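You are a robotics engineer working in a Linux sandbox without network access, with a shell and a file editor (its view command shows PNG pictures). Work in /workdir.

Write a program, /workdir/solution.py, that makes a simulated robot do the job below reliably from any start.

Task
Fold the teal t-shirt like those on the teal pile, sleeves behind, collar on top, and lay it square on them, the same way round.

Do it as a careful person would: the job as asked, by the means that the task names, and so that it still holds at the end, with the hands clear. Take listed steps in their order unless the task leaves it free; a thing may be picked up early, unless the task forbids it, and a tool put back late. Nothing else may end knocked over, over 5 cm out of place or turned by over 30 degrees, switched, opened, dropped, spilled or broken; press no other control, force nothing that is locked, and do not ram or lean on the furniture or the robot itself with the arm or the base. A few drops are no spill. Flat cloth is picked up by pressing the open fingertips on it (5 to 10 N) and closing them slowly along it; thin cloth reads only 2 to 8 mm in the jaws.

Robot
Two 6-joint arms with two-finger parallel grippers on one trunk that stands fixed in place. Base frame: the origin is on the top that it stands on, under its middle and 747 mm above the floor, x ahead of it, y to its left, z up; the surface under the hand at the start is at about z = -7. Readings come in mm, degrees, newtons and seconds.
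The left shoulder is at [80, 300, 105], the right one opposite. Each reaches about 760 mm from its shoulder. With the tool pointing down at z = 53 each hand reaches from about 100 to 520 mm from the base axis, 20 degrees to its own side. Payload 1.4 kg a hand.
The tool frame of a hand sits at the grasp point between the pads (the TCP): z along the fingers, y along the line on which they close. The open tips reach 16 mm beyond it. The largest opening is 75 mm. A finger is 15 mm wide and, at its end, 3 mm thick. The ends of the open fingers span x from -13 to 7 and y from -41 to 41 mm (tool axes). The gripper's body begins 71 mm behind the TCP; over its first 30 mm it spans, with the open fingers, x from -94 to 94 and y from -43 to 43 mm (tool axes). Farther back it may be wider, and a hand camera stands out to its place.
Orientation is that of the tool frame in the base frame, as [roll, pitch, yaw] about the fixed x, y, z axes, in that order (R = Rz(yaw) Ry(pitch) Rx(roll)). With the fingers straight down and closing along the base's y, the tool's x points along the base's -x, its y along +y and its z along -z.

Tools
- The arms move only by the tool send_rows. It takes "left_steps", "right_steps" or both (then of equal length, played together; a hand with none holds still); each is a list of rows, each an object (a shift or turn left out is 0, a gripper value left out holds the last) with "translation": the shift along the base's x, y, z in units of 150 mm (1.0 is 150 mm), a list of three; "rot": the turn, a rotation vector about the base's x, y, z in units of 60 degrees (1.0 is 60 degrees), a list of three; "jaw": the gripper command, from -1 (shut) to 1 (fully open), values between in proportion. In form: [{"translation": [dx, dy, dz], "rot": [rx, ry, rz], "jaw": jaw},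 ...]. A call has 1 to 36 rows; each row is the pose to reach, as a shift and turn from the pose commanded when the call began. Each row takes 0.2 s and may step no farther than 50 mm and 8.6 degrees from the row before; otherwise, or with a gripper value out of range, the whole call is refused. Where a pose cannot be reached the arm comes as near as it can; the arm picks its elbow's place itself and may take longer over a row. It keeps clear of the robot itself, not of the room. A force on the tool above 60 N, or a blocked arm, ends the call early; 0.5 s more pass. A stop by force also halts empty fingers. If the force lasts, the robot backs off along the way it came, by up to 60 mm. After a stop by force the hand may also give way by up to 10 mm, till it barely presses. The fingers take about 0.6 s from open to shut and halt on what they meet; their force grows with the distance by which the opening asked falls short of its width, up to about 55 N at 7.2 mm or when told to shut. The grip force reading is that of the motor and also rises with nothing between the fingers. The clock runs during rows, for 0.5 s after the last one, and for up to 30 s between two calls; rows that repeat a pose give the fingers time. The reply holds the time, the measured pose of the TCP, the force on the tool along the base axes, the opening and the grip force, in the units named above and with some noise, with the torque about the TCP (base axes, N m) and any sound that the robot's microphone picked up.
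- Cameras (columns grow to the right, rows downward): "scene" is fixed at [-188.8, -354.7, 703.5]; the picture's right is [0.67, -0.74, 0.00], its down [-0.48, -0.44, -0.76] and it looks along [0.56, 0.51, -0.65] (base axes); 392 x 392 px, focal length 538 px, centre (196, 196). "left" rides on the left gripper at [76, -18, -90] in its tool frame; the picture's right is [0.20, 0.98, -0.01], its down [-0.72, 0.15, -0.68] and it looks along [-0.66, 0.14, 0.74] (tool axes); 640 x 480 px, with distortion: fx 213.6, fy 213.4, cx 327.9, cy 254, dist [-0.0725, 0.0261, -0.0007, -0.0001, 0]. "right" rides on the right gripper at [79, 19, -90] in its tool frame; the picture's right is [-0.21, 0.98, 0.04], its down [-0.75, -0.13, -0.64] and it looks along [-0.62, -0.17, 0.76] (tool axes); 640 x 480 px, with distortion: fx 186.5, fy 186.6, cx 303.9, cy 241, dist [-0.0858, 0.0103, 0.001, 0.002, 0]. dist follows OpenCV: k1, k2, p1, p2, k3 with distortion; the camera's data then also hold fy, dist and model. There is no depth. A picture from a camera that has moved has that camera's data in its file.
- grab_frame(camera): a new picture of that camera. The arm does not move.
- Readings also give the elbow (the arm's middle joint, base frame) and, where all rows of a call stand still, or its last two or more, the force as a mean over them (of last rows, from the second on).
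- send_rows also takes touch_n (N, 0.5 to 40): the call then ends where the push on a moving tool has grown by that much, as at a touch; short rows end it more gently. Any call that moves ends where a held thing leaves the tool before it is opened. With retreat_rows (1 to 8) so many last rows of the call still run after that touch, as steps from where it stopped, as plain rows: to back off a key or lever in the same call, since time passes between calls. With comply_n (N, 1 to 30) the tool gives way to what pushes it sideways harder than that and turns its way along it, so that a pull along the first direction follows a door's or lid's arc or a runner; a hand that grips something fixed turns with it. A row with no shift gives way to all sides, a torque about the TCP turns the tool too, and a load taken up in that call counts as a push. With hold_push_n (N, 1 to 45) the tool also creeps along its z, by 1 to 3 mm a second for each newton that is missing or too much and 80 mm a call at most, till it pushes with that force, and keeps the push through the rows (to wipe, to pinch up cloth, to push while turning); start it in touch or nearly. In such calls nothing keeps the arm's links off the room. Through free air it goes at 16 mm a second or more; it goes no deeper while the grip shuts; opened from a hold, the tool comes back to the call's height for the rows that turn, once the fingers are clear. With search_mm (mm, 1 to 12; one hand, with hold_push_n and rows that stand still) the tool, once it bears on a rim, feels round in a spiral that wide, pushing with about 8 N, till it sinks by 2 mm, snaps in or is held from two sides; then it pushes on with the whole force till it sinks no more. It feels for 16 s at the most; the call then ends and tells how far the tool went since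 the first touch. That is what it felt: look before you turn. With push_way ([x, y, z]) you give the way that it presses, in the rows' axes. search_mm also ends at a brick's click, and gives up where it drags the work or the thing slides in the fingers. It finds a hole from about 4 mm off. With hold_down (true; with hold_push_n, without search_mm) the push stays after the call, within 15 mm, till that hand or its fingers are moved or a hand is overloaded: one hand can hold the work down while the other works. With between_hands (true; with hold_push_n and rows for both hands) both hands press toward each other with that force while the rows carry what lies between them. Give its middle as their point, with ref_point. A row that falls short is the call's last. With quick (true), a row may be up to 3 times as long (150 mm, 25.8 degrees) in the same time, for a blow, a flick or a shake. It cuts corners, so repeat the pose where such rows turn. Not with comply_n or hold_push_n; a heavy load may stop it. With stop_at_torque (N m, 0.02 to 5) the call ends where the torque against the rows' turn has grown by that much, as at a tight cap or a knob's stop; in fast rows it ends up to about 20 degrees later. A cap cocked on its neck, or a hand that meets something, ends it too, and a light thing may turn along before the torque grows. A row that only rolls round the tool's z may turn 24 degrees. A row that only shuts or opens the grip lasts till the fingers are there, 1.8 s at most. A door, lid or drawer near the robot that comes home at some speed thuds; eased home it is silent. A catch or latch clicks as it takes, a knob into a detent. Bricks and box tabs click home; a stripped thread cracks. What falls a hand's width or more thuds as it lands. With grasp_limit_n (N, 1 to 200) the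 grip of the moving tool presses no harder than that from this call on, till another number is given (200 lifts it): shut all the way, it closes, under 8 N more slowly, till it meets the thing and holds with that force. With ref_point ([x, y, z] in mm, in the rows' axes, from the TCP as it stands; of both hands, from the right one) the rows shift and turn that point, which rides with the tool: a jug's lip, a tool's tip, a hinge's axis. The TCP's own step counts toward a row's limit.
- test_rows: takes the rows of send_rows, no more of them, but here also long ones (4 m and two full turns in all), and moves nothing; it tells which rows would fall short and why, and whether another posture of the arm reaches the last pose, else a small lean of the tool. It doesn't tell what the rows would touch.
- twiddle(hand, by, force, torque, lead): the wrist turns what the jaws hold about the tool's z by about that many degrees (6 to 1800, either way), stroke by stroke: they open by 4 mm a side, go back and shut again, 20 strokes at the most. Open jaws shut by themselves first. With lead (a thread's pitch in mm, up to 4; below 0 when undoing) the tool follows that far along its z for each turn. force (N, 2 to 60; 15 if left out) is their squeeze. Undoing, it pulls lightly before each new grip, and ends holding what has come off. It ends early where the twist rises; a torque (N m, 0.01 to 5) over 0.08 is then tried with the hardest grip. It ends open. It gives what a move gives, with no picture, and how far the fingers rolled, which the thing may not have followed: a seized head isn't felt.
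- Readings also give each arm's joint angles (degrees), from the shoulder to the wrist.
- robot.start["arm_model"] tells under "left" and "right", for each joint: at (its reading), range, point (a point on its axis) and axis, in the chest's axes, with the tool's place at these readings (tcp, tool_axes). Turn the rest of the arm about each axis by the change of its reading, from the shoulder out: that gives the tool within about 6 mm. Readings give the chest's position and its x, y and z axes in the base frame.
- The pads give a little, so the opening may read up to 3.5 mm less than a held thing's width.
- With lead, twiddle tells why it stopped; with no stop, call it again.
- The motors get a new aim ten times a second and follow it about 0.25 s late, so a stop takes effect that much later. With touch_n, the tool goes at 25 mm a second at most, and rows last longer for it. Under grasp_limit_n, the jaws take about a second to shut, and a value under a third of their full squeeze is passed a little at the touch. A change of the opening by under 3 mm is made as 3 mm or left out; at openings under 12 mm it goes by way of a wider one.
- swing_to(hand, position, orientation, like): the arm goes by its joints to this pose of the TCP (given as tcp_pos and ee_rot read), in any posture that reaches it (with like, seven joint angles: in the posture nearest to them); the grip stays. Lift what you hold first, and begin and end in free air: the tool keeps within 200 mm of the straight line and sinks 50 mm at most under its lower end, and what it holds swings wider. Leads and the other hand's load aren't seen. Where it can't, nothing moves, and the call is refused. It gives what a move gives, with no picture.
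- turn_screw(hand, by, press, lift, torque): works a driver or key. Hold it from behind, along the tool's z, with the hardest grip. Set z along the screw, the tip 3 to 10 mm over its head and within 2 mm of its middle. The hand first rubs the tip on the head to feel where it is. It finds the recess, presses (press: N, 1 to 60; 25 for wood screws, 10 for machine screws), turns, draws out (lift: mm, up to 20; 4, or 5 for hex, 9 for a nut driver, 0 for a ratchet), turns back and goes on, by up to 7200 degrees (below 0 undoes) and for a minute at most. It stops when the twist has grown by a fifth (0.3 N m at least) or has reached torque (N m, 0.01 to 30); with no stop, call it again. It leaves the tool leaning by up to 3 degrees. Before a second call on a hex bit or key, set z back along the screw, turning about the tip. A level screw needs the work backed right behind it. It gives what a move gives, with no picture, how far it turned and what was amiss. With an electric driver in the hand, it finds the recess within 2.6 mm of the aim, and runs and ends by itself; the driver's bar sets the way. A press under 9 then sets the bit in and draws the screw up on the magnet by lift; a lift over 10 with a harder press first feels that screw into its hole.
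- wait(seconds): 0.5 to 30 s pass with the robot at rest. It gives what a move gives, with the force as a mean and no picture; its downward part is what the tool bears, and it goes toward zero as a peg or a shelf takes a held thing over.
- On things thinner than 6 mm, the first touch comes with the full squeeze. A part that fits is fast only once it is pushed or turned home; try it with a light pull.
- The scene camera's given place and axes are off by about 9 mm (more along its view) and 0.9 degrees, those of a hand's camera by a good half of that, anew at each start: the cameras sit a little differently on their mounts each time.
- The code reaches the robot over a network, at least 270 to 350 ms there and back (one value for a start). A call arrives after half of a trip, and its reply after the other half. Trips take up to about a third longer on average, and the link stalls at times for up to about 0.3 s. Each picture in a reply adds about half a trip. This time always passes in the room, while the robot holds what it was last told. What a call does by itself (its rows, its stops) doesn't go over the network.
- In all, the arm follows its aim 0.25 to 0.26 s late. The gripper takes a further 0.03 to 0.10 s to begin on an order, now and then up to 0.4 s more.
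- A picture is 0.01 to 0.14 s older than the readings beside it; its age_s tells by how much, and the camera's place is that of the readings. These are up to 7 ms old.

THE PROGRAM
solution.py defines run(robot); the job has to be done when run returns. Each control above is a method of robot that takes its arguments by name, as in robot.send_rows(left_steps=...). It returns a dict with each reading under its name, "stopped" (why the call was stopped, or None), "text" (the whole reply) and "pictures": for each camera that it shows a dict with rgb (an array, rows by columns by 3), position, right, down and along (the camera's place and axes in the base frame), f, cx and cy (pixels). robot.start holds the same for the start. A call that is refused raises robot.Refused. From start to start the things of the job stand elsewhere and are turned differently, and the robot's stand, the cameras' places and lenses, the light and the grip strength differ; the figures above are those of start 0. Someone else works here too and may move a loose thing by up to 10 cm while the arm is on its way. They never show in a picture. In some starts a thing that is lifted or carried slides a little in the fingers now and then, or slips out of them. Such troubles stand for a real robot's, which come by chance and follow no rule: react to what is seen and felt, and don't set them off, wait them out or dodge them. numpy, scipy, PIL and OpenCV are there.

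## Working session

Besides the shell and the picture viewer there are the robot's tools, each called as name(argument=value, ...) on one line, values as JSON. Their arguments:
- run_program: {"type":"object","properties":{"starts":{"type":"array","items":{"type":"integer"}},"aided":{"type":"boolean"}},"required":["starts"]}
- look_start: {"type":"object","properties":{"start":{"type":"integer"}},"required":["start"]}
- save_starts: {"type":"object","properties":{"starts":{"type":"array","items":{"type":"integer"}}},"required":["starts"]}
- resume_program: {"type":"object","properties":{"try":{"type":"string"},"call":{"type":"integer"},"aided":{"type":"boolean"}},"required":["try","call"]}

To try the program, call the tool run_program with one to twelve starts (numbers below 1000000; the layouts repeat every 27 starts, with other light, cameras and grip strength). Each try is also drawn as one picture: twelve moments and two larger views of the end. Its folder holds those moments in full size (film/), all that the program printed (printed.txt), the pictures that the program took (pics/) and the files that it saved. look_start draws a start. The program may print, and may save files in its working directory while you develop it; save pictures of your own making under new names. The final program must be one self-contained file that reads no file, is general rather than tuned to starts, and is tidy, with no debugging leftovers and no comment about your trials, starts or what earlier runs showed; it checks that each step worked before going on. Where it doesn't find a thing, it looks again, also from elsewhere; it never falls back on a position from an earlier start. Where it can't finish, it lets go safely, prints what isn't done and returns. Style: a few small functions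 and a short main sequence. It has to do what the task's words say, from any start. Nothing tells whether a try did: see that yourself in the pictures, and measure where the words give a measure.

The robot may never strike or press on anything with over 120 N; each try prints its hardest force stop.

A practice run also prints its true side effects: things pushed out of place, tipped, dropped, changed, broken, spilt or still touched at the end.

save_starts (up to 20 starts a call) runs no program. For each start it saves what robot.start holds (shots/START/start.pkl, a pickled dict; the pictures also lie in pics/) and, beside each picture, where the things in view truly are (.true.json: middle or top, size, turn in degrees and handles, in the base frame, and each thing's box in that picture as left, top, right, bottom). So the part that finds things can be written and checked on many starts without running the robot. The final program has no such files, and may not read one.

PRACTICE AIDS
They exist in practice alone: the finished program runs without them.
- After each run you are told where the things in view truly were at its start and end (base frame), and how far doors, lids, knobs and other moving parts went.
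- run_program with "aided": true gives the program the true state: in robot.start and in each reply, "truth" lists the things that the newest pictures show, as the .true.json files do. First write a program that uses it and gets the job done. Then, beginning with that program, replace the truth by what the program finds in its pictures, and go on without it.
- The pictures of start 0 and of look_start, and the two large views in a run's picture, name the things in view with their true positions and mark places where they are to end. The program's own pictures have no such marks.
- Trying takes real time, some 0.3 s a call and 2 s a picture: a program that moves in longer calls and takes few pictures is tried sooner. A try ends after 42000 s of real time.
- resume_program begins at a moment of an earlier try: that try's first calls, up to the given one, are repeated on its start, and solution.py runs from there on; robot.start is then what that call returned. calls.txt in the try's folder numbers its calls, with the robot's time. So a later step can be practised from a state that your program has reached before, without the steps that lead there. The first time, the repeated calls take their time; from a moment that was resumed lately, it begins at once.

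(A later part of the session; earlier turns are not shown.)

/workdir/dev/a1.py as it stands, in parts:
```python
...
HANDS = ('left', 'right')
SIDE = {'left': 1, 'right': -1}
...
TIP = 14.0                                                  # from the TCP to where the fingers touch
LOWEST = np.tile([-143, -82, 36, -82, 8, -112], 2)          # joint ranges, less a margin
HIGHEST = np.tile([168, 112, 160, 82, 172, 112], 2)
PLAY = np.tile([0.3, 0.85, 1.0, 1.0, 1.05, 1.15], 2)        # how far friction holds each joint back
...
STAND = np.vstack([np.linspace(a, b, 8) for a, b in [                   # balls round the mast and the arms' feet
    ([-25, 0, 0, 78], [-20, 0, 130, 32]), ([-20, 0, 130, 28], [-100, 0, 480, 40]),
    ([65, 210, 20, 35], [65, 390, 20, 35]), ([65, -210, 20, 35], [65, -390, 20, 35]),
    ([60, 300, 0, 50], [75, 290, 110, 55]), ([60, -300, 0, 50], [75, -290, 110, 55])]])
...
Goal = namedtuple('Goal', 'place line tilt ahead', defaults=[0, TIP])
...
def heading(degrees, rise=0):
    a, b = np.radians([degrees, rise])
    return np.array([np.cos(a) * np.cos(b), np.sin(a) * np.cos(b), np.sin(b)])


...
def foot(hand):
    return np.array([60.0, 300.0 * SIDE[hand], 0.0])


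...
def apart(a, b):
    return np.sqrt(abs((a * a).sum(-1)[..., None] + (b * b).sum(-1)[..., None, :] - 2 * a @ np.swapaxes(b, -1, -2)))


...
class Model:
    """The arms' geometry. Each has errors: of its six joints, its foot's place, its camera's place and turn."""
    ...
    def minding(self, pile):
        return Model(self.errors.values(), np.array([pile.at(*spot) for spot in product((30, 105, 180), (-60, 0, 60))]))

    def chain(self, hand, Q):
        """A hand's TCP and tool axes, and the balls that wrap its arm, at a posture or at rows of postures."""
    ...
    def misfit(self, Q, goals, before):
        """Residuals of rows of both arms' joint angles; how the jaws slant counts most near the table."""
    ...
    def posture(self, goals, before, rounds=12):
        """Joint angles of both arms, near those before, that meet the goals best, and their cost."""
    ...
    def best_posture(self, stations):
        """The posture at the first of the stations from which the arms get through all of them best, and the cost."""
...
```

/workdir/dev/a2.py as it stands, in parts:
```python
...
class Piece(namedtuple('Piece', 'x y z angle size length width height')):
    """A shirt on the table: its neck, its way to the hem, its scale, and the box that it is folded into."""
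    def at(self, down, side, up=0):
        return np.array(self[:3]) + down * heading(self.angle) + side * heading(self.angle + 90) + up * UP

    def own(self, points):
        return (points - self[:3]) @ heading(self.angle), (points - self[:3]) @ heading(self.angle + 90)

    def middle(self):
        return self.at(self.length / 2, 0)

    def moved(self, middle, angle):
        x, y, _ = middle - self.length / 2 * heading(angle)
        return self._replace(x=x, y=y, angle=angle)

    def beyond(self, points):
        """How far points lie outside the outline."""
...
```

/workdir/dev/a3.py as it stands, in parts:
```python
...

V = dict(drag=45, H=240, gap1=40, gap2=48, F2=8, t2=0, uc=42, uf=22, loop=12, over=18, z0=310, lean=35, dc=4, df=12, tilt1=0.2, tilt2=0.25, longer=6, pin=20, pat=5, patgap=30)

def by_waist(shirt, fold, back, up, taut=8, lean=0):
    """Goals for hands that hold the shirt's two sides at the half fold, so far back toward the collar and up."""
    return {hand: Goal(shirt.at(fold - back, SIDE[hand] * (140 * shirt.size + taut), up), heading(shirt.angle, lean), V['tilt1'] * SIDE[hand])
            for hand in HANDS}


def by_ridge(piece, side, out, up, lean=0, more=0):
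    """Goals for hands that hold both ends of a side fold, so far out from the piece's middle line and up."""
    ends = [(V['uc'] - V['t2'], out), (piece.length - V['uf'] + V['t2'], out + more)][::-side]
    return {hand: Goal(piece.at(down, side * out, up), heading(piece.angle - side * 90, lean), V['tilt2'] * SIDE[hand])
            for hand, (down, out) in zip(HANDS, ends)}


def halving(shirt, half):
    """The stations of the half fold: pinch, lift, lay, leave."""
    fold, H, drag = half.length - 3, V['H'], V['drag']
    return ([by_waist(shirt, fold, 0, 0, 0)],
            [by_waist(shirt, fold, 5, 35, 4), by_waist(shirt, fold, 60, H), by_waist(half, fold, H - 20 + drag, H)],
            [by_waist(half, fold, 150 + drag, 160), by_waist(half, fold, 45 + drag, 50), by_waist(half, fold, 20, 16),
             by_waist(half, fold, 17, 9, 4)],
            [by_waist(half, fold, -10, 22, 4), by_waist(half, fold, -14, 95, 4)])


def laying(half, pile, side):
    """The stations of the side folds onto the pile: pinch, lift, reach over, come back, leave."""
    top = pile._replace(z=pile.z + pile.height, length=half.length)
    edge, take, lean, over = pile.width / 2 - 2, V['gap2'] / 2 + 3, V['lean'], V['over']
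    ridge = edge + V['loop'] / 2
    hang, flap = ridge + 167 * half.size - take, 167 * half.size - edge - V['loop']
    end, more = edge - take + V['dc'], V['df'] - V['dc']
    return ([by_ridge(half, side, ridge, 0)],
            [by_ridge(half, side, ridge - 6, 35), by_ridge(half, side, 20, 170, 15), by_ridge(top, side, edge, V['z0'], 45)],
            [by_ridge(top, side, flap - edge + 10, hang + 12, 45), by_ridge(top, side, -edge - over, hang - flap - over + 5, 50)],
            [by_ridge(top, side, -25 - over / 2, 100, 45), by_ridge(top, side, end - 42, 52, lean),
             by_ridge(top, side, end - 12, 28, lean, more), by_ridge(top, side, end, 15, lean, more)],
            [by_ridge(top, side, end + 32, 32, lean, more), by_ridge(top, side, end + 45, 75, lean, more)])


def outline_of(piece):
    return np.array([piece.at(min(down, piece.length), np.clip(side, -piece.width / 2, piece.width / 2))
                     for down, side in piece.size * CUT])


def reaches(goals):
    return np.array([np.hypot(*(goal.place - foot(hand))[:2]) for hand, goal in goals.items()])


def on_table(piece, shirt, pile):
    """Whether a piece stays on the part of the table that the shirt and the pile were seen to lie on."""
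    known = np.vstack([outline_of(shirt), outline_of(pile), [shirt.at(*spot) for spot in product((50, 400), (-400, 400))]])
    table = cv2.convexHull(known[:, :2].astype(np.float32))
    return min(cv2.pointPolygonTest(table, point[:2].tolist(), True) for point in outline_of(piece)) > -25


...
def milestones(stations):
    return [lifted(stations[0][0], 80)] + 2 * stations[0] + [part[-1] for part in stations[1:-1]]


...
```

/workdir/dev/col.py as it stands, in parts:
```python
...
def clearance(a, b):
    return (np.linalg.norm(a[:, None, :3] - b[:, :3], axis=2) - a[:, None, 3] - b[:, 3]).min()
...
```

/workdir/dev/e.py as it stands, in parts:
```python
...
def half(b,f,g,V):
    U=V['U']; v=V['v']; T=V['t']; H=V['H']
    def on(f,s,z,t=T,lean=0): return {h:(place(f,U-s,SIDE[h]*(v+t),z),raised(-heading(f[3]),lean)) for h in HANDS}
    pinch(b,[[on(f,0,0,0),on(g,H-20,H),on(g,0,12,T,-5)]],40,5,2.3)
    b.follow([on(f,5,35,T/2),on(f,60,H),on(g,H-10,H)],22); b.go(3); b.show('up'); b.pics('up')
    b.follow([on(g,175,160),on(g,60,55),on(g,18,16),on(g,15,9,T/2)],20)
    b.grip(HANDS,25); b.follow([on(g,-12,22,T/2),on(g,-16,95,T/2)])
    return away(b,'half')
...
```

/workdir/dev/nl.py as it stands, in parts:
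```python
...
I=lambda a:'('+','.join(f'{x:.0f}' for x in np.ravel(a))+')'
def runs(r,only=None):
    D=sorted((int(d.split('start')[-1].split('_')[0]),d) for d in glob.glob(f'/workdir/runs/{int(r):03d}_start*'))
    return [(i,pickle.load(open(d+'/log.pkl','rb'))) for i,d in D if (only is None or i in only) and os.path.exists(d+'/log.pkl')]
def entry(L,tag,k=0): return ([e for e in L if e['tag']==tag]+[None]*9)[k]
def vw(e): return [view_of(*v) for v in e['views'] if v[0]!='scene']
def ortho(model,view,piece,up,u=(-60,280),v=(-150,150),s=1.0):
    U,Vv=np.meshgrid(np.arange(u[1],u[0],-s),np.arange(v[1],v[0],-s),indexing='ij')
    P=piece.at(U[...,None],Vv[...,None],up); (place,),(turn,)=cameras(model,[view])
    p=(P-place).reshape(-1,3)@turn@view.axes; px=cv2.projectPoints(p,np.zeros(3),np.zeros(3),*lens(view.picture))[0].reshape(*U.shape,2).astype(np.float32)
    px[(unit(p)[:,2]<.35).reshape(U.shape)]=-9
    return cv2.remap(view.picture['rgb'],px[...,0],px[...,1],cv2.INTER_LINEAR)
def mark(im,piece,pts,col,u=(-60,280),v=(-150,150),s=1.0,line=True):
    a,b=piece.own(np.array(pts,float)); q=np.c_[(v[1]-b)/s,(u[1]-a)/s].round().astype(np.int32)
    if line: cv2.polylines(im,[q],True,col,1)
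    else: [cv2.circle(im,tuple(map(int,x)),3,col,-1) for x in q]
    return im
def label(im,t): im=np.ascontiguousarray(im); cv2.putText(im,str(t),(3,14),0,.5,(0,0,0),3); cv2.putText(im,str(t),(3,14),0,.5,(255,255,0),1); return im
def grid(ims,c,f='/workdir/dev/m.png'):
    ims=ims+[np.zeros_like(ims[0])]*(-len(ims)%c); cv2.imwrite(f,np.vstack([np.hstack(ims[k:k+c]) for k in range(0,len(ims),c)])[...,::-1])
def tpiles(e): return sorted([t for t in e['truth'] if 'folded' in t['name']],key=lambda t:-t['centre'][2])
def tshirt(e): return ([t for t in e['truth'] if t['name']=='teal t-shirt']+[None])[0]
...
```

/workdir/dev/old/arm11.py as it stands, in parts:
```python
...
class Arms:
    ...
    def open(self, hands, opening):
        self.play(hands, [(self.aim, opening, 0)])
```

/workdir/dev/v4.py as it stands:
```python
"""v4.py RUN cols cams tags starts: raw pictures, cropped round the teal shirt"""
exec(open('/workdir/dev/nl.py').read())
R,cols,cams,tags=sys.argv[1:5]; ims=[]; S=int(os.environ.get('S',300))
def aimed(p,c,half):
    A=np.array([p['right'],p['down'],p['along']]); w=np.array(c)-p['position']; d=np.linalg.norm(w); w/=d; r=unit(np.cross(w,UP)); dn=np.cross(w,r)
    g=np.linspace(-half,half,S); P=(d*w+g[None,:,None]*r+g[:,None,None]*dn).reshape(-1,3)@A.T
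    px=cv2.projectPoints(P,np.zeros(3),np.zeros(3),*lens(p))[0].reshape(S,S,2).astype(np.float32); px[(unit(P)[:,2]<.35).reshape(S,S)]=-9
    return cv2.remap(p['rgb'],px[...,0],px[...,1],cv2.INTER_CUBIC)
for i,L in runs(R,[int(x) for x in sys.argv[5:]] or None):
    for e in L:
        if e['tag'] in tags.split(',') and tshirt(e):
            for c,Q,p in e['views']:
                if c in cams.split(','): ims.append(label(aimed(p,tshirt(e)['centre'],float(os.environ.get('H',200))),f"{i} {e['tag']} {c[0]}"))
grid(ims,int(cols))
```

View /workdir/dev/m.png

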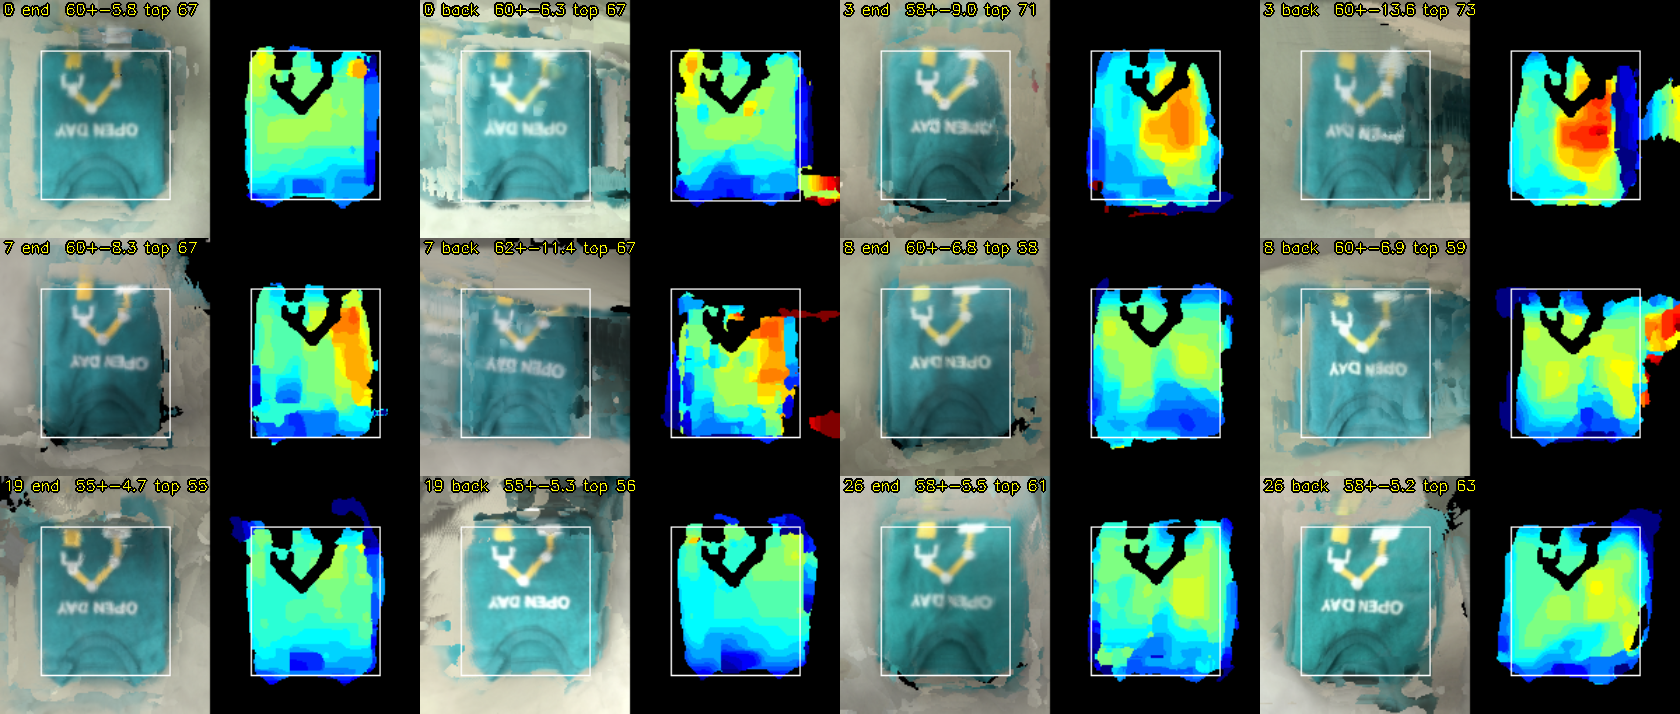

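```bash
cd /workdir/dev
cat > v7.py <<'E'
"""v7.py RUN cols tags which(0 collar,1 fold) starts: hand camera view aimed at the pile"""
exec(open('/workdir/dev/v4.py').read().split('for i,L')[0].replace('R,cols,cams,tags','R,cols,tags,which'))
for i,L in runs(R,[int(x) for x in sys.argv[5:]] or None):
    side=int(entry(L,'plan')['side'][0]); N=Piece(*entry(L,'near')['near']); cam=HANDS[::-side][int(which)]
    for e in L:
        if e['tag'] in tags.split(','):
            for c,Q,p in e['views']:
                if c==cam:
                    A=Model(e['errors']).chain(c,Q)[1]; z=A[:,2]
                    ims.append(label(aimed(p,N.at(30+150*int(which),side*30,50),float(os.environ.get('H',110))),f"{i} {e['tag']} {c[0]} lean {np.degrees(np.arctan2(-side*z@heading(N.angle+90),-z[2])):.0f}"))
grid(ims,int(cols))
E
S=290 OMP_NUM_THREADS=1 python v7.py 20 6 laid,loose 0 0 19 7 26 13 8 12 3
```

```text
(no output)
```

View /workdir/dev/m.png

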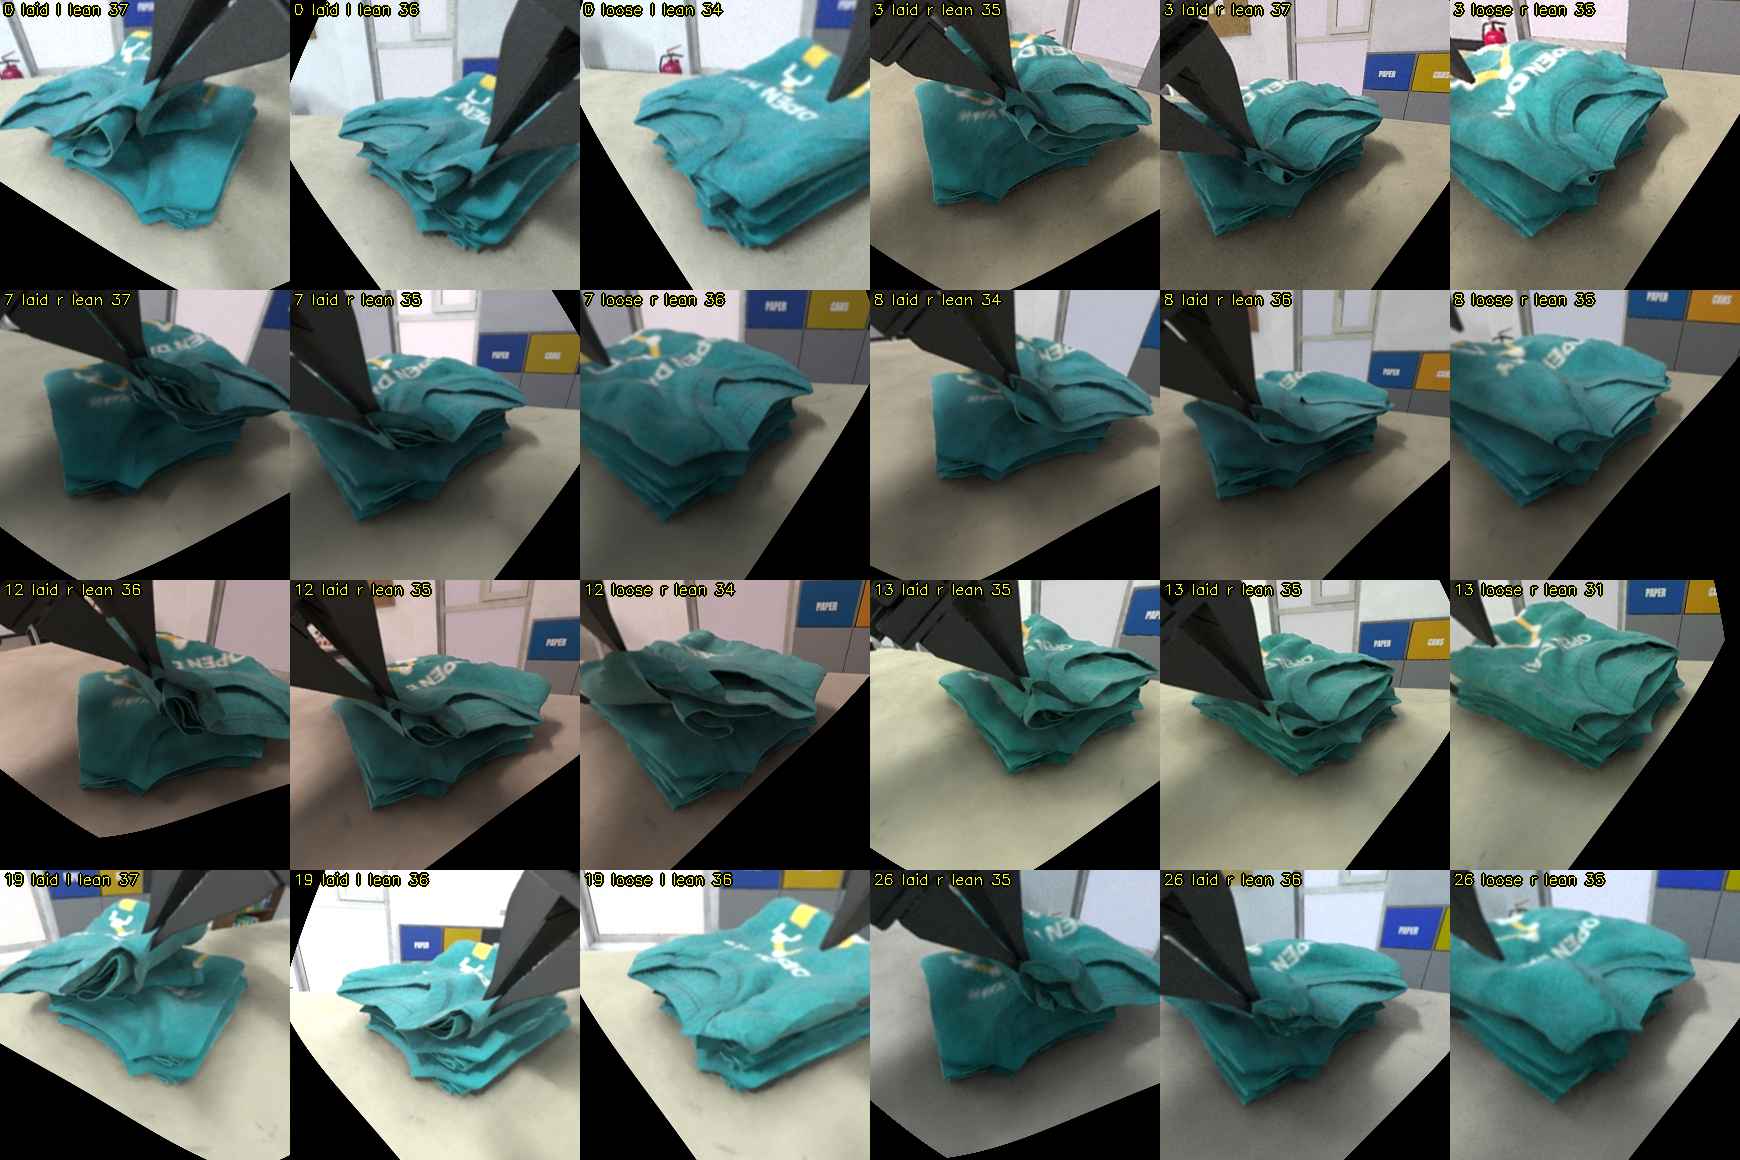

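```bash
cd /workdir/dev; cat > t40.py <<'E'
exec(open('/workdir/dev/nl.py').read())
ims=[]
for i,L in runs(18,[5,16,11]):
    e=entry(L,'plan'); M=Model(e['errors']); W=vw(e); S=Piece(*e['shirt']); P=Piece(*e['pile']); print(i,I(S),I(P),I(P.middle()))
    O=Piece(0,0,S.z,0,1,0,0,0); box=dict(u=(-200,1000),v=(-850,850),s=3.0)
    A=np.array([ortho(M,v,O,0,**box) for v in W]).astype(float); A[A.sum(-1)<120]=np.nan; im=np.nan_to_num(np.nanmedian(A,0)).astype(np.uint8)
    mark(im,O,[foot('left'),foot('right'),[0,0,0],[400,0,0],[400,200,0]],(255,0,0),**box,line=False); ims.append(label(im,i))
grid(ims,3)
E
OMP_NUM_THREADS=1 python t40.py 2>/dev/null; cat fake.py fk.sh fakemore.py | head -120
```

```text
5 (147,135,-4,-37,1,437,600,2) (544,285,-4,-51,1,196,177,36) (606,209,-4)
11 (120,-130,1,3,1,436,600,2) (325,235,1,8,1,190,175,38) (418,249,1)
16 (375,-509,-8,58,1,438,600,2) (203,-37,-8,54,1,194,179,33) (260,42,-8)
"""kinematic dry run of solution.py (no cloth)"""
import os,time
exec(open('/workdir/dev/cal.py').read()); exec(open('/workdir/dev/key.py').read())
def tru(i):
    f=shirt_frame(i); a=np.radians(f[3]); s=np.r_[f[0]-434.5*np.cos(a),f[1]-434.5*np.sin(a),f[2]-1,f[3]]
    p=PILES[i%27]; a=np.radians(p[3]); return s,np.r_[p[0]-98*np.cos(a),p[1]-98*np.sin(a),s[2],p[3]]
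class Robot:
    class Refused(Exception): pass
    def __init__(s,i):
        s.start=pickle.load(open(f'/workdir/shots/{i}/start.pkl','rb')); s.start['truth']=truth(i); s.r=dict(s.start); s.t=0; s.w=[]; s.all=[]
    def grab_frame(s,camera): s.t+=.5; return {'pictures':{camera:{}},'truth':s.start['truth']}
    def hook(s,rows):
        s.Q=rows[-1]; s.all.append(rows); B={h:g['Model']().chain(h,rows[:,:12])[2] for h in SIDE}; c=g['crowding'](B)
        if c.max()>22: k=c.max(0).argmax(); s.w.append(f"{s.t:.0f}s:{c.max():.0f}"+('arms' if k<35 else 'stand' if (k-35)%70<30 else 'root' if (k-35)%70<40 else f'floor{(k-35)//70}.{((k-35)%70-40)//5}'))
        for h,b in B.items():
            for p in s.piles():
                d=np.hypot(np.maximum(p.beyond(b[:,5:30]),0),np.maximum(b[:,5:30,2]-p.height,0))-g['RADII'][5:30]
                if d.min()<-5: s.w.append(f'{s.t:.0f}s:PILE{d.min():.0f}{h[0]}{d.min(0).argmin()//5+1}')
    def send_rows(s,**kw):
        r=dict(s.r)
        for j,h in enumerate(SIDE):
            rows=kw.get(h+'_steps')
            assert len(rows)<=36; n=len(rows); p,R=np.zeros(3),Rot.identity()
            for row in rows:
                p2=150*np.array(row['translation']); R2=Rot.from_rotvec(60*np.array(row['rot']),degrees=True)
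                assert np.linalg.norm(p2-p)<=50 and (R2*R.inv()).magnitude()<=np.radians(8.6)
                p,R=p2,R2
            r[h+'_joint angles']=np.insert(s.Q[6*j:6*j+6],2,0); r[h+'_finger_gap']=max(7,s.Q[12+j]); r[h+'_grasp_force']=55
        s.t+=n*.2+.85; r['clock']=round(s.t,1); s.r=r; return r
os.makedirs(f'/tmp/fk{sys.argv[1]}',exist_ok=True); os.chdir(f'/tmp/fk{sys.argv[1]}')
for i in map(int,sys.argv[1:]):
    open('log.txt','w'); g={}; exec(open('/workdir/solution.py').read(),g); r=Robot(i); t0=time.time(); P=g['Piece']; ts,tp=tru(i); S,PL=P(*ts,1,435,600,2),P(*tp,1,212,184,36)
    def piles():
        T={e['tag']:e for e in g['LOG']}; return [P(*T['near']['near'])] if 'near' in T and 'end' not in T else [] if 'end' in T else [PL]
    r.piles=piles
    g.update(view_of=lambda *a:None,spot_things=lambda *a:(S,PL),rims_of=lambda *a:None,chest=lambda *a:None,match=lambda m,v,p,*a:(p,1),fit=lambda m,v,p,*a:(m,p,abs(p.angle-PL.angle)))
    exec(open('/workdir/dev/fakemore.py').read())
    f=g['as_steps']; g['as_steps']=lambda a,rows:(r.hook(rows[:len(f(a,rows)['left_steps'])]),f(a,rows))[1]
    costs=[]; pin=g['pinch']
    def pinch(a,st,*k):
        Q,_=a.model.best_posture(g['milestones'](st)); C=[]
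        for goals in g['milestones'](st)[2:]: Q,c=a.model.posture(goals,Q,30); C.append(c)
        costs.append(g['I'](C)); return pin(a,st,*k)
    g['pinch']=pinch; g['run'](r); e=([e for e in g['LOG'] if e['tag']=='plan']+[0])[0]
    if e: N,H=P(*e['near']),P(*e['half']); print(i,'sim',round(r.t),'cpu',round(time.time()-t0),*[g['I']([*p.middle()[:2],p.angle]) for p in (PL,N,H)],e['side'][0],*costs,*r.w)
    t=open('log.txt').read()
    if 'CRASH' in t: print(i,t[t.index('CRASH'):][-700:])
#!/bin/bash
cd /workdir/dev; ./mk.sh; export OMP_NUM_THREADS=1 OPENBLAS_NUM_THREADS=1; A=("$@"); n=$(( (${#A[@]}+1)/2 ))
python3 fake.py ${A[@]:0:$n} > /tmp/a 2>&1 & python3 fake.py ${A[@]:$n} > /tmp/b 2>&1; wait; cat /tmp/a /tmp/b
```

View /workdir/dev/m.png

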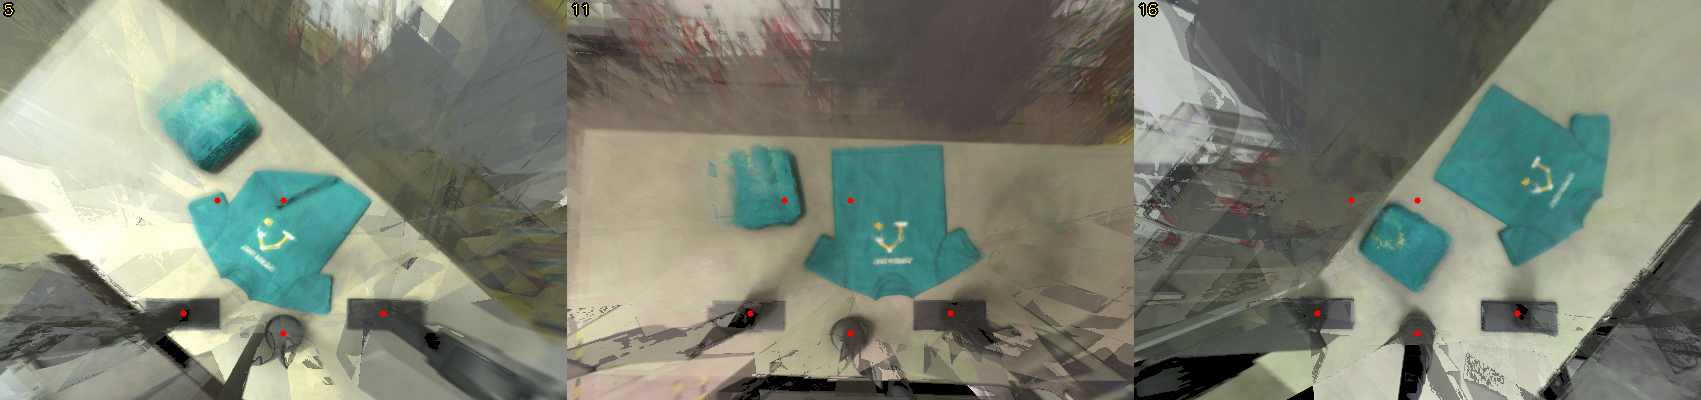

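```bash
cd /workdir/dev; grep STOP ../runs/020_start{1,4,8,11}/log.txt | cut -c1-230 | head -14; cat > t41.py <<'E'
exec(open('/workdir/dev/nl.py').read())
for i,L in runs(20,[0,7,11,12,26]):
    for e in L:
        if e['tag'] in('hang','over','laid'): print(i,e['tag'],I(e['views'][0][1]))
st=pickle.load(open('/workdir/shots/0/start.pkl','rb')); am=st['arm_model']['right']; print([j['range'] for j in am['joints']] if 'joints' in am else am)
E
OMP_NUM_THREADS=1 python t41.py
```

```text
../runs/020_start1/log.txt:!!STOP 216.3 None left hand out of reach, approached as far as the arm can: row 11 (row 11: joint 4 at its end (1 is at the shoulder); short by 5.0 mm and 2.0 degrees)
../runs/020_start1/log.txt:!!STOP 242.8 None right hand out of reach, approached as far as the arm can: row 8 (row 8: the arm can't take that pose from this posture; short by 7.0 mm and 3.0 degrees)
../runs/020_start1/log.txt:!!STOP 265.3 None right hand out of reach, approached as far as the arm can: row 6 (row 6: joint 4 at its end (1 is at the shoulder); short by 7.0 mm and 7.0 degrees)
../runs/020_start4/log.txt:!!STOP 96.6 None right hand out of reach, approached as far as the arm can: row 21 (row 21: joint 4 at its end (1 is at the shoulder); short by 4.0 mm and 1.0 degrees)
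../runs/020_start4/log.txt:!!STOP 102.5 None right hand out of reach, approached as far as the arm can: row 4 (row 4: joint 4 at its end (1 is at the shoulder); short by 7.0 mm and 5.0 degrees)
../runs/020_start4/log.txt:!!STOP 206.3 None right hand out of reach, approached as far as the arm can: row 33 (row 33: joint 6 at its end (1 is at the shoulder); short by 15.0 mm and 5.0 degrees)
../runs/020_start4/log.txt:!!STOP 211.1 None left hand out of reach, approached as far as the arm can: row 19 (row 19: joint 4 at its end (1 is at the shoulder); short by 3.0 mm and 0.0 degrees)
../runs/020_start4/log.txt:!!STOP 217.8 None left hand out of reach, approached as far as the arm can: row 29 (row 29: joint 4 at its end (1 is at the shoulder); short by 5.0 mm and 3.0 degrees)
../runs/020_start8/log.txt:!!STOP 191.7 None right hand out of reach, approached as far as the arm can: row 25 (row 25: joint 4 at its end (1 is at the shoulder); short by 7.0 mm and 3.0 degrees)
../runs/020_start11/log.txt:!!STOP 186.2 None right hand out of reach, approached as far as the arm can: row 3 (row 3: the arm can't take that pose from this posture; short by 20.0 mm and 2.0 degrees)
../runs/020_start11/log.txt:!!STOP 192.5 None right hand out of reach, approached as far as the arm can: row 5 (row 5: joint 6 at its end (1 is at the shoulder); short by 4.0 mm and 2.0 degrees)
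../runs/020_start11/log.txt:!!STOP 193.9 None right hand out of reach, approached as far as the arm can: row 3 (row 3: joint 6 at its end (1 is at the shoulder); short by 28.0 mm and 3.0 degrees)
../runs/020_start11/log.txt:!!STOP 195.5 None right hand out of reach, approached as far as the arm can: row 3 (row 3: joint 6 at its end (1 is at the shoulder); short by 31.0 mm and 3.0 degrees)
../runs/020_start11/log.txt:!!STOP 196.9 None right hand out of reach, approached as far as the arm can: row 3 (row 3: joint 6 at its end (1 is at the shoulder); short by 32.0 mm and 3.0 degrees)
0 hang (74,-21,86,84,143,-8,38,17,52,68,71,92)
0 over (51,-16,106,61,154,-24,38,37,38,59,71,92)
0 over (31,-22,138,3,144,-61,38,53,33,42,69,92)
0 laid (45,-17,134,41,124,-15,36,35,84,30,66,89)
0 laid (55,-12,138,37,127,-3,35,26,104,18,64,89)
7 hang (-30,-2,74,82,38,40,82,39,63,-30,170,-109)
7 over (-14,12,67,68,54,58,70,48,40,28,165,-62)
7 over (-6,24,74,48,59,65,59,55,36,43,149,-48)
7 laid (-16,13,108,42,55,49,66,56,37,63,125,-18)
7 laid (-23,8,121,38,54,42,70,59,36,65,125,-11)
11 hang (-31,-30,117,30,16,-107,82,63,8,49,174,-67)
12 hang (-35,5,75,84,23,24,82,45,54,-26,170,-108)
12 over (-15,18,60,73,48,51,71,49,62,-38,172,-111)
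12 over (-6,26,73,44,53,62,61,57,37,36,163,-48)
12 laid (-17,18,100,48,55,44,68,57,36,62,128,-10)
12 laid (-23,14,114,41,54,37,72,59,35,63,129,-5)
26 hang (-34,-26,110,43,31,65,83,38,67,-33,172,-107)
26 over (-15,2,83,57,53,66,69,49,33,44,159,-51)
26 over (-6,24,74,47,62,73,56,52,38,44,140,-46)
26 laid (-18,8,116,39,55,57,66,52,46,60,123,-18)
26 laid (-24,3,129,33,53,51,71,52,51,57,125,-12)
{'at': [0.67, 25.93, 0.0, 73.75, 81.62, 89.13, 1.06], 'range': [[-148.0, 173.0], [-88.0, 118.0], [0.0, 0.0], [2.0, 175.0], [-88.0, 88.0], [2.0, 178.0], [-118.0, 118.0]], 'point': [[60.0, -300.0, -40.9], [80.0, -299.7, 0.0], [80.0, -299.7, 0.0], [195.4, -298.4, 237.5], [447.0, -295.4, 255.4], [484.8, -295.0, 180.6], [444.5, -295.0, 146.2]], 'axis': [[0.0, 0.0, 1.0], [-0.0117, 0.9999, 0.0], [0.0, 0.0, 0.0], [-0.0117, 0.9999, 0.0], [-0.0117, 0.9999, 0.0], [-0.9997, -0.0117, 0.0226], [-0.0228, 0.0148, -0.9996]], 'slides': [False, False, False, False, False, False, False], 'tcp': [397.6, -292.7, 16.2], 'tool_axes': [[-0.9997, 0.0067, 0.0229], [0.0071, 0.9999, 0.0147], [-0.0228, 0.0148, -0.9996]]}
```

```bash
cd /workdir/dev; python - <<'E'
s=open('a1.py').read()
s=s.replace("[-143, -82, 36, -82, 8, -112], 2)          #","[-143, -82, 38, -82, 20, -112], 2)         #").replace("[168, 112, 160, 82, 172, 112]","[168, 112, 156, 82, 160, 112]")
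open('a1.py','w').write(s)
s=open('a3.py').read()
s=s.replace("V['tilt2'] * SIDE[hand]","V['tilt2'][hand == 'right']").replace("tilt2=0.25","tilt2=(0.25, -0.25), out0=90").replace("over=18","over=30").replace("uc=42","uc=32").replace("by_ridge(top, side, edge, V['z0'], 45)","by_ridge(top, side, V['out0'], V['z0'], 45)")
open('a3.py','w').write(s)
E
cat > t42.py <<'E'
exec(open('/workdir/dev/nl.py').read())
P=Piece(0,0,0,0,1,212,184,36); H=Piece(0,0,0,0,1,218,600,12); V['out0']=int(sys.argv[1])
for tilt in [(.25,-.25),(.1,-.4),(0,-.5)]:
    V['tilt2']=tilt; print('tilt',tilt,'out0',V['out0'],'angles 60 70 80 90')
    for x,y in [(420,190),(420,140),(380,190),(380,140),(420,90)]:
        o=[]
        for a in (60,70,80,90):
            N=P.moved(np.array([x,y,0]),a); st=laying(H,N,1); S=[st[3][-1],st[3][0],st[2][1],st[2][0],st[1][-1]]
            o.append(Model().minding(N).best_posture(S)[1])
        print('  ',x,y,I(o))
E
export OMP_NUM_THREADS=1; python t42.py 90 > /tmp/a & python t42.py 40 > /tmp/b; wait; paste /tmp/a /tmp/b
```

```text
tilt (0.25, -0.25) out0 90 angles 60 70 80 90	tilt (0.25, -0.25) out0 40 angles 60 70 80 90
   420 190 (129,67,15,9)	   420 190 (113,31,13,9)
   420 140 (79,27,9,7)	   420 140 (54,16,9,7)
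   380 190 (142,80,28,9)	   380 190 (123,43,13,9)
   380 140 (91,39,10,7)	   380 140 (66,20,9,7)
   420 90 (47,13,8,7)	   420 90 (29,10,7,7)
tilt (0.1, -0.4) out0 90 angles 60 70 80 90	tilt (0.1, -0.4) out0 40 angles 60 70 80 90
   420 190 (80,36,19,18)	   420 190 (50,22,18,17)
   420 140 (46,20,18,18)	   420 140 (28,19,18,17)
   380 190 (90,53,19,18)	   380 190 (67,25,18,18)
   380 140 (61,22,18,18)	   380 140 (34,19,18,18)
   420 90 (27,18,18,18)	   420 90 (20,18,18,18)
tilt (0, -0.5) out0 90 angles 60 70 80 90	tilt (0, -0.5) out0 40 angles 60 70 80 90
   420 190 (62,27,23,23)	   420 190 (36,24,23,23)
   420 140 (34,23,23,23)	   420 140 (25,23,23,23)
   380 190 (70,36,24,24)	   380 190 (46,24,23,23)
   380 140 (44,24,24,24)	   380 140 (26,23,23,23)
   420 90 (25,23,23,21)	   420 90 (24,23,23,21)
```

```bash
cd /workdir/dev; python - <<'E'
s=open('a3.py').read()
s=s.replace("tilt2=(0.25, -0.25), out0=90","tilt2=(0.2, -0.33), out0=70").replace("V['tilt1'] * SIDE[hand]","V['tilt1'][hand == 'right']").replace("tilt1=0.2","tilt1=(0.2, -0.2)")
old=s[s.index("    fold, H, drag ="):s.index("            [by_waist(half, fold, -10, 22, 4)")]
new='''    fold, H, drag = half.length - 3, V['H'], V['drag']
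    return ([by_waist(shirt, fold, 0, 0, 0)],
            [by_waist(shirt, fold, 5, 35, 4), by_waist(shirt, fold, 60, H), by_waist(half, fold, 225 + drag, H)],
            [by_waist(half, fold, back + drag * up / 200, up) for back, up in ((217, 205), (146, 160), (78, 100), (42, 50), (20, 16))]
            + [by_waist(half, fold, 17, 9, 4)],
'''
s=s.replace(old,new).replace("drag=45","drag=25")
open('a3.py','w').write(s)
E
cat > t43.py <<'E'
exec(open('/workdir/dev/nl.py').read())
S=Piece(375,-509,-8,58,1.007,438,600,2); P=Piece(0,0,-8,0,1,212,184,36).moved(np.array([260,44,0]),55); M=Model().minding(P)
out=[]
for a in map(int,sys.argv[1:]):
    C=[]
    for x,y in product(range(280,560,20),range(-400,-100,20)):
        H=S._replace(length=218,height=12).moved(np.array([x,y,0]),a)
        gap=min(P.beyond(outline_of(H)).min(),H.beyond(outline_of(P)).min())
        swept=np.array([H.at(*spot) for spot in product((-30,20,100),range(-240,241,40))]); st=(apart(swept,STAND[:,:3])-STAND[:,3]).min()
        if gap>-10 and st>0 and on_table(H,S,P): C.append((reaches(laying(H,P,1)[0][0])[0],gap,st,H))
    for r,gap,st,H in sorted(C)[:3]:
        o=[]
        for t in (.2,.45,.65):
            V['tilt1']=(t,-.2); V['tilt2']=(t,-.2); o.append(I([M.best_posture(milestones(halving(S,H)))[1],M.best_posture(milestones(laying(H,P,1)))[1]]))
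        print(a,I(H.middle()),I(reaches(laying(H,P,1)[0][0])),I([gap,st]),*o)
for t in (0,.2,.45,.65):
    print(t,[round(Model().best_posture([{'left':Goal(np.array([60+r,300,0.]),heading(90),t)}])[1]) for r in range(460,700,20)])
E
export OMP_NUM_THREADS=1; python t43.py 0 15 30 > /tmp/a & python t43.py 45 58 72 > /tmp/b; wait; cat /tmp/a; head -9 /tmp/b
```

```text
0 (400,-200,-8) (588,328) (-0,150) (1264,534) (1099,636) (1096,760)
0 (400,-220,-8) (602,316) (1,149) (1279,575) (1104,662) (1097,786)
0 (380,-240,-8) (602,289) (2,130) (1295,563) (1118,643) (1113,767)
15 (420,-240,-8) (597,293) (-6,163) (1401,513) (1423,542) (1108,654)
15 (440,-220,-8) (597,320) (-1,188) (1401,518) (1126,561) (1121,677)
15 (460,-200,-8) (599,347) (4,211) (1324,527) (1150,582) (1146,702)
30 (320,-300,-8) (554,152) (-7,12) (1332,663) (1338,614) (1370,618)
30 (340,-300,-8) (564,171) (-9,28) (1356,692) (1192,572) (1370,576)
30 (320,-320,-8) (571,147) (13,7) (1342,770) (1349,595) (1384,594)
0 [1, 6, 119, 119, 123, 134, 152, 185, 96, 105, 116, 148]
0.2 [1, 1, 1, 2, 10, 22, 36, 49, 198, 277, 88, 121]
0.45 [1, 1, 1, 1, 1, 1, 1, 4, 13, 24, 40, 77]
0.65 [2, 2, 2, 2, 2, 2, 2, 2, 2, 2, 7, 38]
45 (380,-280,-8) (549,200) (1,20) (1412,193) (1413,152) (1391,174)
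45 (360,-300,-8) (555,178) (6,5) (1470,197) (1350,151) (1387,173)
45 (400,-280,-8) (561,220) (5,38) (1431,247) (1435,203) (1480,224)
58 (380,-260,-8) (520,199) (-2,13) (1506,115) (1362,90) (1403,106)
58 (420,-240,-8) (527,242) (-7,48) (1372,442) (1421,90) (1452,107)
58 (400,-260,-8) (531,219) (-6,30) (1513,432) (1428,91) (1478,430)
72 (420,-220,-8) (503,248) (-5,41) (1538,446) (1493,412) (1482,444)
72 (400,-240,-8) (509,226) (-5,19) (1553,151) (1457,83) (1510,117)
72 (460,-200,-8) (513,290) (-8,84) (1561,429) (1525,412) (1595,429)
```

```bash
cd /workdir/dev; cat > t43.py <<'E'
exec(open('/workdir/dev/nl.py').read())
S=Piece(375,-509,-8,58,1.007,438,600,2); P=Piece(0,0,-8,0,1,212,184,36).moved(np.array([260,44,0]),55); M=Model().minding(P)
def show(st):
    Q,_=M.best_posture(st)
    for g in st[:1]+st[2:]:
        Q,c=M.posture(g,Q,30); r=M.misfit(Q[None],g,Q)[0]**2; k=np.cumsum([24,3,3,2,1,20,20,3,3,2,1,20,20])
        print('   ',I(reaches(g)),round(c),I([x.sum() for x in np.split(r,k)]),I(Q))
for x,y,a,t in [(440,-220,15,.65),(440,-220,15,.8),(400,-260,58,.8)]:
    V['tilt1']=(t,-.2); H=S._replace(length=218,height=12).moved(np.array([x,y,0]),a); print(x,y,a,t); show(milestones(halving(S,H)))
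E
OMP_NUM_THREADS=1 python t43.py; grep -E "^(plan|shut|up|half)" ../runs/018_start16/log.txt | cut -c1-200; grep -E "^(plan|shut|up|half)" ../runs/019_start16/log.txt | cut -c1-200
```

```text
440 -220 15 0.65
    (633,558) 330 (10,3,2,77,70,0,0,0,19,146,0,0,0,1) (74,64,38,50,129,-113,-30,70,38,70,24,93)
    (633,558) 375 (6,4,1,89,89,0,0,0,3,153,1,0,0,29) (70,68,38,51,111,-113,-22,66,38,71,67,107)
    (460,297) 12 (0,0,1,0,0,0,0,0,6,0,1,0,0,0) (62,17,64,59,83,-11,-45,2,86,82,53,30)
    (558,505) 30 (0,0,1,0,0,0,0,1,0,10,17,0,0,0) (34,45,72,30,65,-33,-12,62,38,77,82,67)
440 -220 15 0.8
    (633,558) 335 (9,3,3,82,69,0,0,0,20,146,0,0,0,4) (74,64,38,50,130,-113,-30,70,38,70,24,93)
    (633,558) 404 (6,4,2,116,87,0,0,0,3,153,1,0,0,32) (70,68,38,51,111,-113,-22,66,38,71,67,107)
    (460,297) 14 (0,0,2,0,0,0,0,0,6,0,1,0,0,0) (61,5,86,38,80,-10,-45,2,86,82,53,30)
    (558,505) 39 (0,0,1,8,0,0,0,1,0,10,17,0,0,1) (33,43,78,23,63,-33,-12,62,38,77,82,67)
400 -260 58 0.8
    (633,558) 357 (9,3,2,85,81,0,0,0,22,148,0,0,0,6) (73,63,38,51,126,-113,-27,62,38,67,20,-76)
    (633,558) 431 (6,3,2,121,99,0,0,1,9,156,0,0,0,33) (69,68,38,51,109,-113,-19,64,38,64,50,-70)
    (619,422) 138 (0,2,10,4,2,0,0,0,23,72,4,0,0,18) (85,27,80,9,105,-112,-46,35,58,82,20,1)
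    (486,512) 235 (0,2,4,145,0,0,16,0,2,60,3,0,0,1) (71,39,88,44,115,-112,3,60,38,71,94,35)
plan 393 shirt (375,-509,-8,58,1,438,600,2) pile (203,-37,-8,54,1,194,179,33) near (203,-37,-8,54,1,194,179,33) half (372,-308,-8,45,1,192,600,14) side (1)
shut 549 98.1 | l (359,-268,-4) err (2,-3,4) Fz 5.1 gap 4.2 | r (598,-417,-5) err (1,-1,4) Fz 10.4 gap 3.7
up 677 104.4 | l (214,-255,232) err (1,-6,-7) Fz 6.6 gap 4.0 | r (425,-466,232) err (-6,2,-12) Fz 5.7 gap 3.5
half 839 half (366,-307,-8,42,1,191,600,14)
shut 947 139.9 | l (427,-123,-5) err (2,2,2) Fz 9.0 gap 3.5 | r (332,-213,-5) err (16,3,10) Fz 10.0 gap 8.4
shut 1207 147.3 | l (427,-123,-5) err (-1,-1,2) Fz 12.1 gap 4.0 | r (332,-213,-5) err (15,4,10) Fz 6.6 gap 8.4
shut 1481 155.1 | l (427,-123,-5) err (-1,-0,0) Fz 15.9 gap 4.2 | r (332,-213,-5) err (13,3,7) Fz 13.7 gap 8.1grep: ../runs/019_start16/log.txt: No such file or directory
```

```bash
cd /workdir/dev; cat > t44.py <<'E'
"""final geometry in the pile's frame: u, and v (+ = near side)"""
exec(open('/workdir/dev/nl.py').read())
for i,L in runs(sys.argv[1],[int(x) for x in sys.argv[2:]] or None):
    n=entry(L,'near'); e=entry(L,'end')
    if not e or not tshirt(e): continue
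    N=Piece(*n['near']); s=entry(L,'plan')['side'][0]; f=lambda p:np.c_[N.own(np.array(p,float).reshape(-1,3))]*[1,s]; t=tshirt(e); K=Piece(*e['stack'])
    box=lambda c:I(np.r_[c.min(0),c.max(0)][[0,2,1,3]])
    print(i,f"s{s:+.0f} sure {e['sure'][0]:.0f} print",I(f(K.middle())),f"{s*(K.angle-N.angle):.0f}deg neck",I(f(t['neck'])),'ctr',I(f(t['centre'])),'box',box(f(t['corners'])),f"top {t['top_z']-N.z:.0f}",'| pile ctr',*[I(f(tpiles(x)[0]['centre'])) for x in (n,e) if tpiles(x)],'box',box(f([p['corners'] for p in tpiles(e) or tpiles(n)])),'hems',*[I(x) for x in f(t['own_corners'])])
E
OMP_NUM_THREADS=1 python t44.py 20
```

```text
0 s-1 sure 98 print (106,-16) 1deg neck (-6,-13) ctr (106,-11) box (1,208,-101,82) top 67 | pile ctr (101,-7) (101,-7) box (-11,223,-100,86) hems (-5,6) (25,0) (87,47) (71,-59)
1 s-1 sure 90 print (68,-11) 7deg neck (-26,-15) ctr (93,-9) box (-18,211,-112,83) top 77 | pile ctr (103,-2) (102,-1) box (11,225,-92,93) hems (22,11) (47,-3) (88,-11) (58,-19)
3 s+1 sure 79 print (109,-8) -0deg neck (0,-6) ctr (104,-3) box (-1,213,-80,81) top 71 | pile ctr (102,10) (102,14) box (11,227,-71,110) hems (3,12) (28,4) (87,-43) (66,-16)
4 s-1 sure 78 print (117,-0) 0deg neck (2,6) ctr (127,-11) box (-2,213,-120,87) top 75 | pile ctr (99,-8) (99,-7) box (5,223,-103,82) hems (36,27) (69,-13) (117,-14) (132,-30)
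7 s+1 sure 96 print (113,-9) 1deg neck (3,-6) ctr (112,-6) box (6,213,-77,78) top 67 | pile ctr (102,4) (103,5) box (14,228,-85,100) hems (13,2) (26,2) (92,-58) (66,3)
8 s+1 sure 93 print (114,-10) 3deg neck (5,-15) ctr (117,-26) box (5,213,-114,72) top 58 | pile ctr (102,-0) (103,1) box (12,228,-89,96) hems (37,-34) (35,6) (89,-78) (129,-3)
12 s+1 sure 73 print (100,-24) 11deg neck (-3,-10) ctr (109,-24) box (-9,204,-117,49) top 82 | pile ctr (103,-3) (103,-3) box (-12,229,-92,92) hems (39,-17) (6,19) (91,-57) (81,9)
19 s-1 sure 98 print (102,-16) -1deg neck (-6,-11) ctr (113,-10) box (4,213,-97,84) top 55 | pile ctr (103,-7) (104,-7) box (9,229,-106,80) hems (12,7) (36,3) (102,46) (83,-55)
23 s-1 sure 74 print (117,-10) -0deg neck (22,-20) ctr (141,-7) box (16,246,-86,95) top 70 | pile ctr (107,-12) (108,-11) box (14,231,-108,76) hems (119,-64) (123,42) (131,70) (127,-26)
26 s+1 sure 96 print (112,-13) 1deg neck (-5,-1) ctr (112,-13) box (9,206,-108,86) top 61 | pile ctr (100,8) (101,9) box (13,225,-86,103) hems (34,-19) (34,20) (84,-59) (75,6)
```

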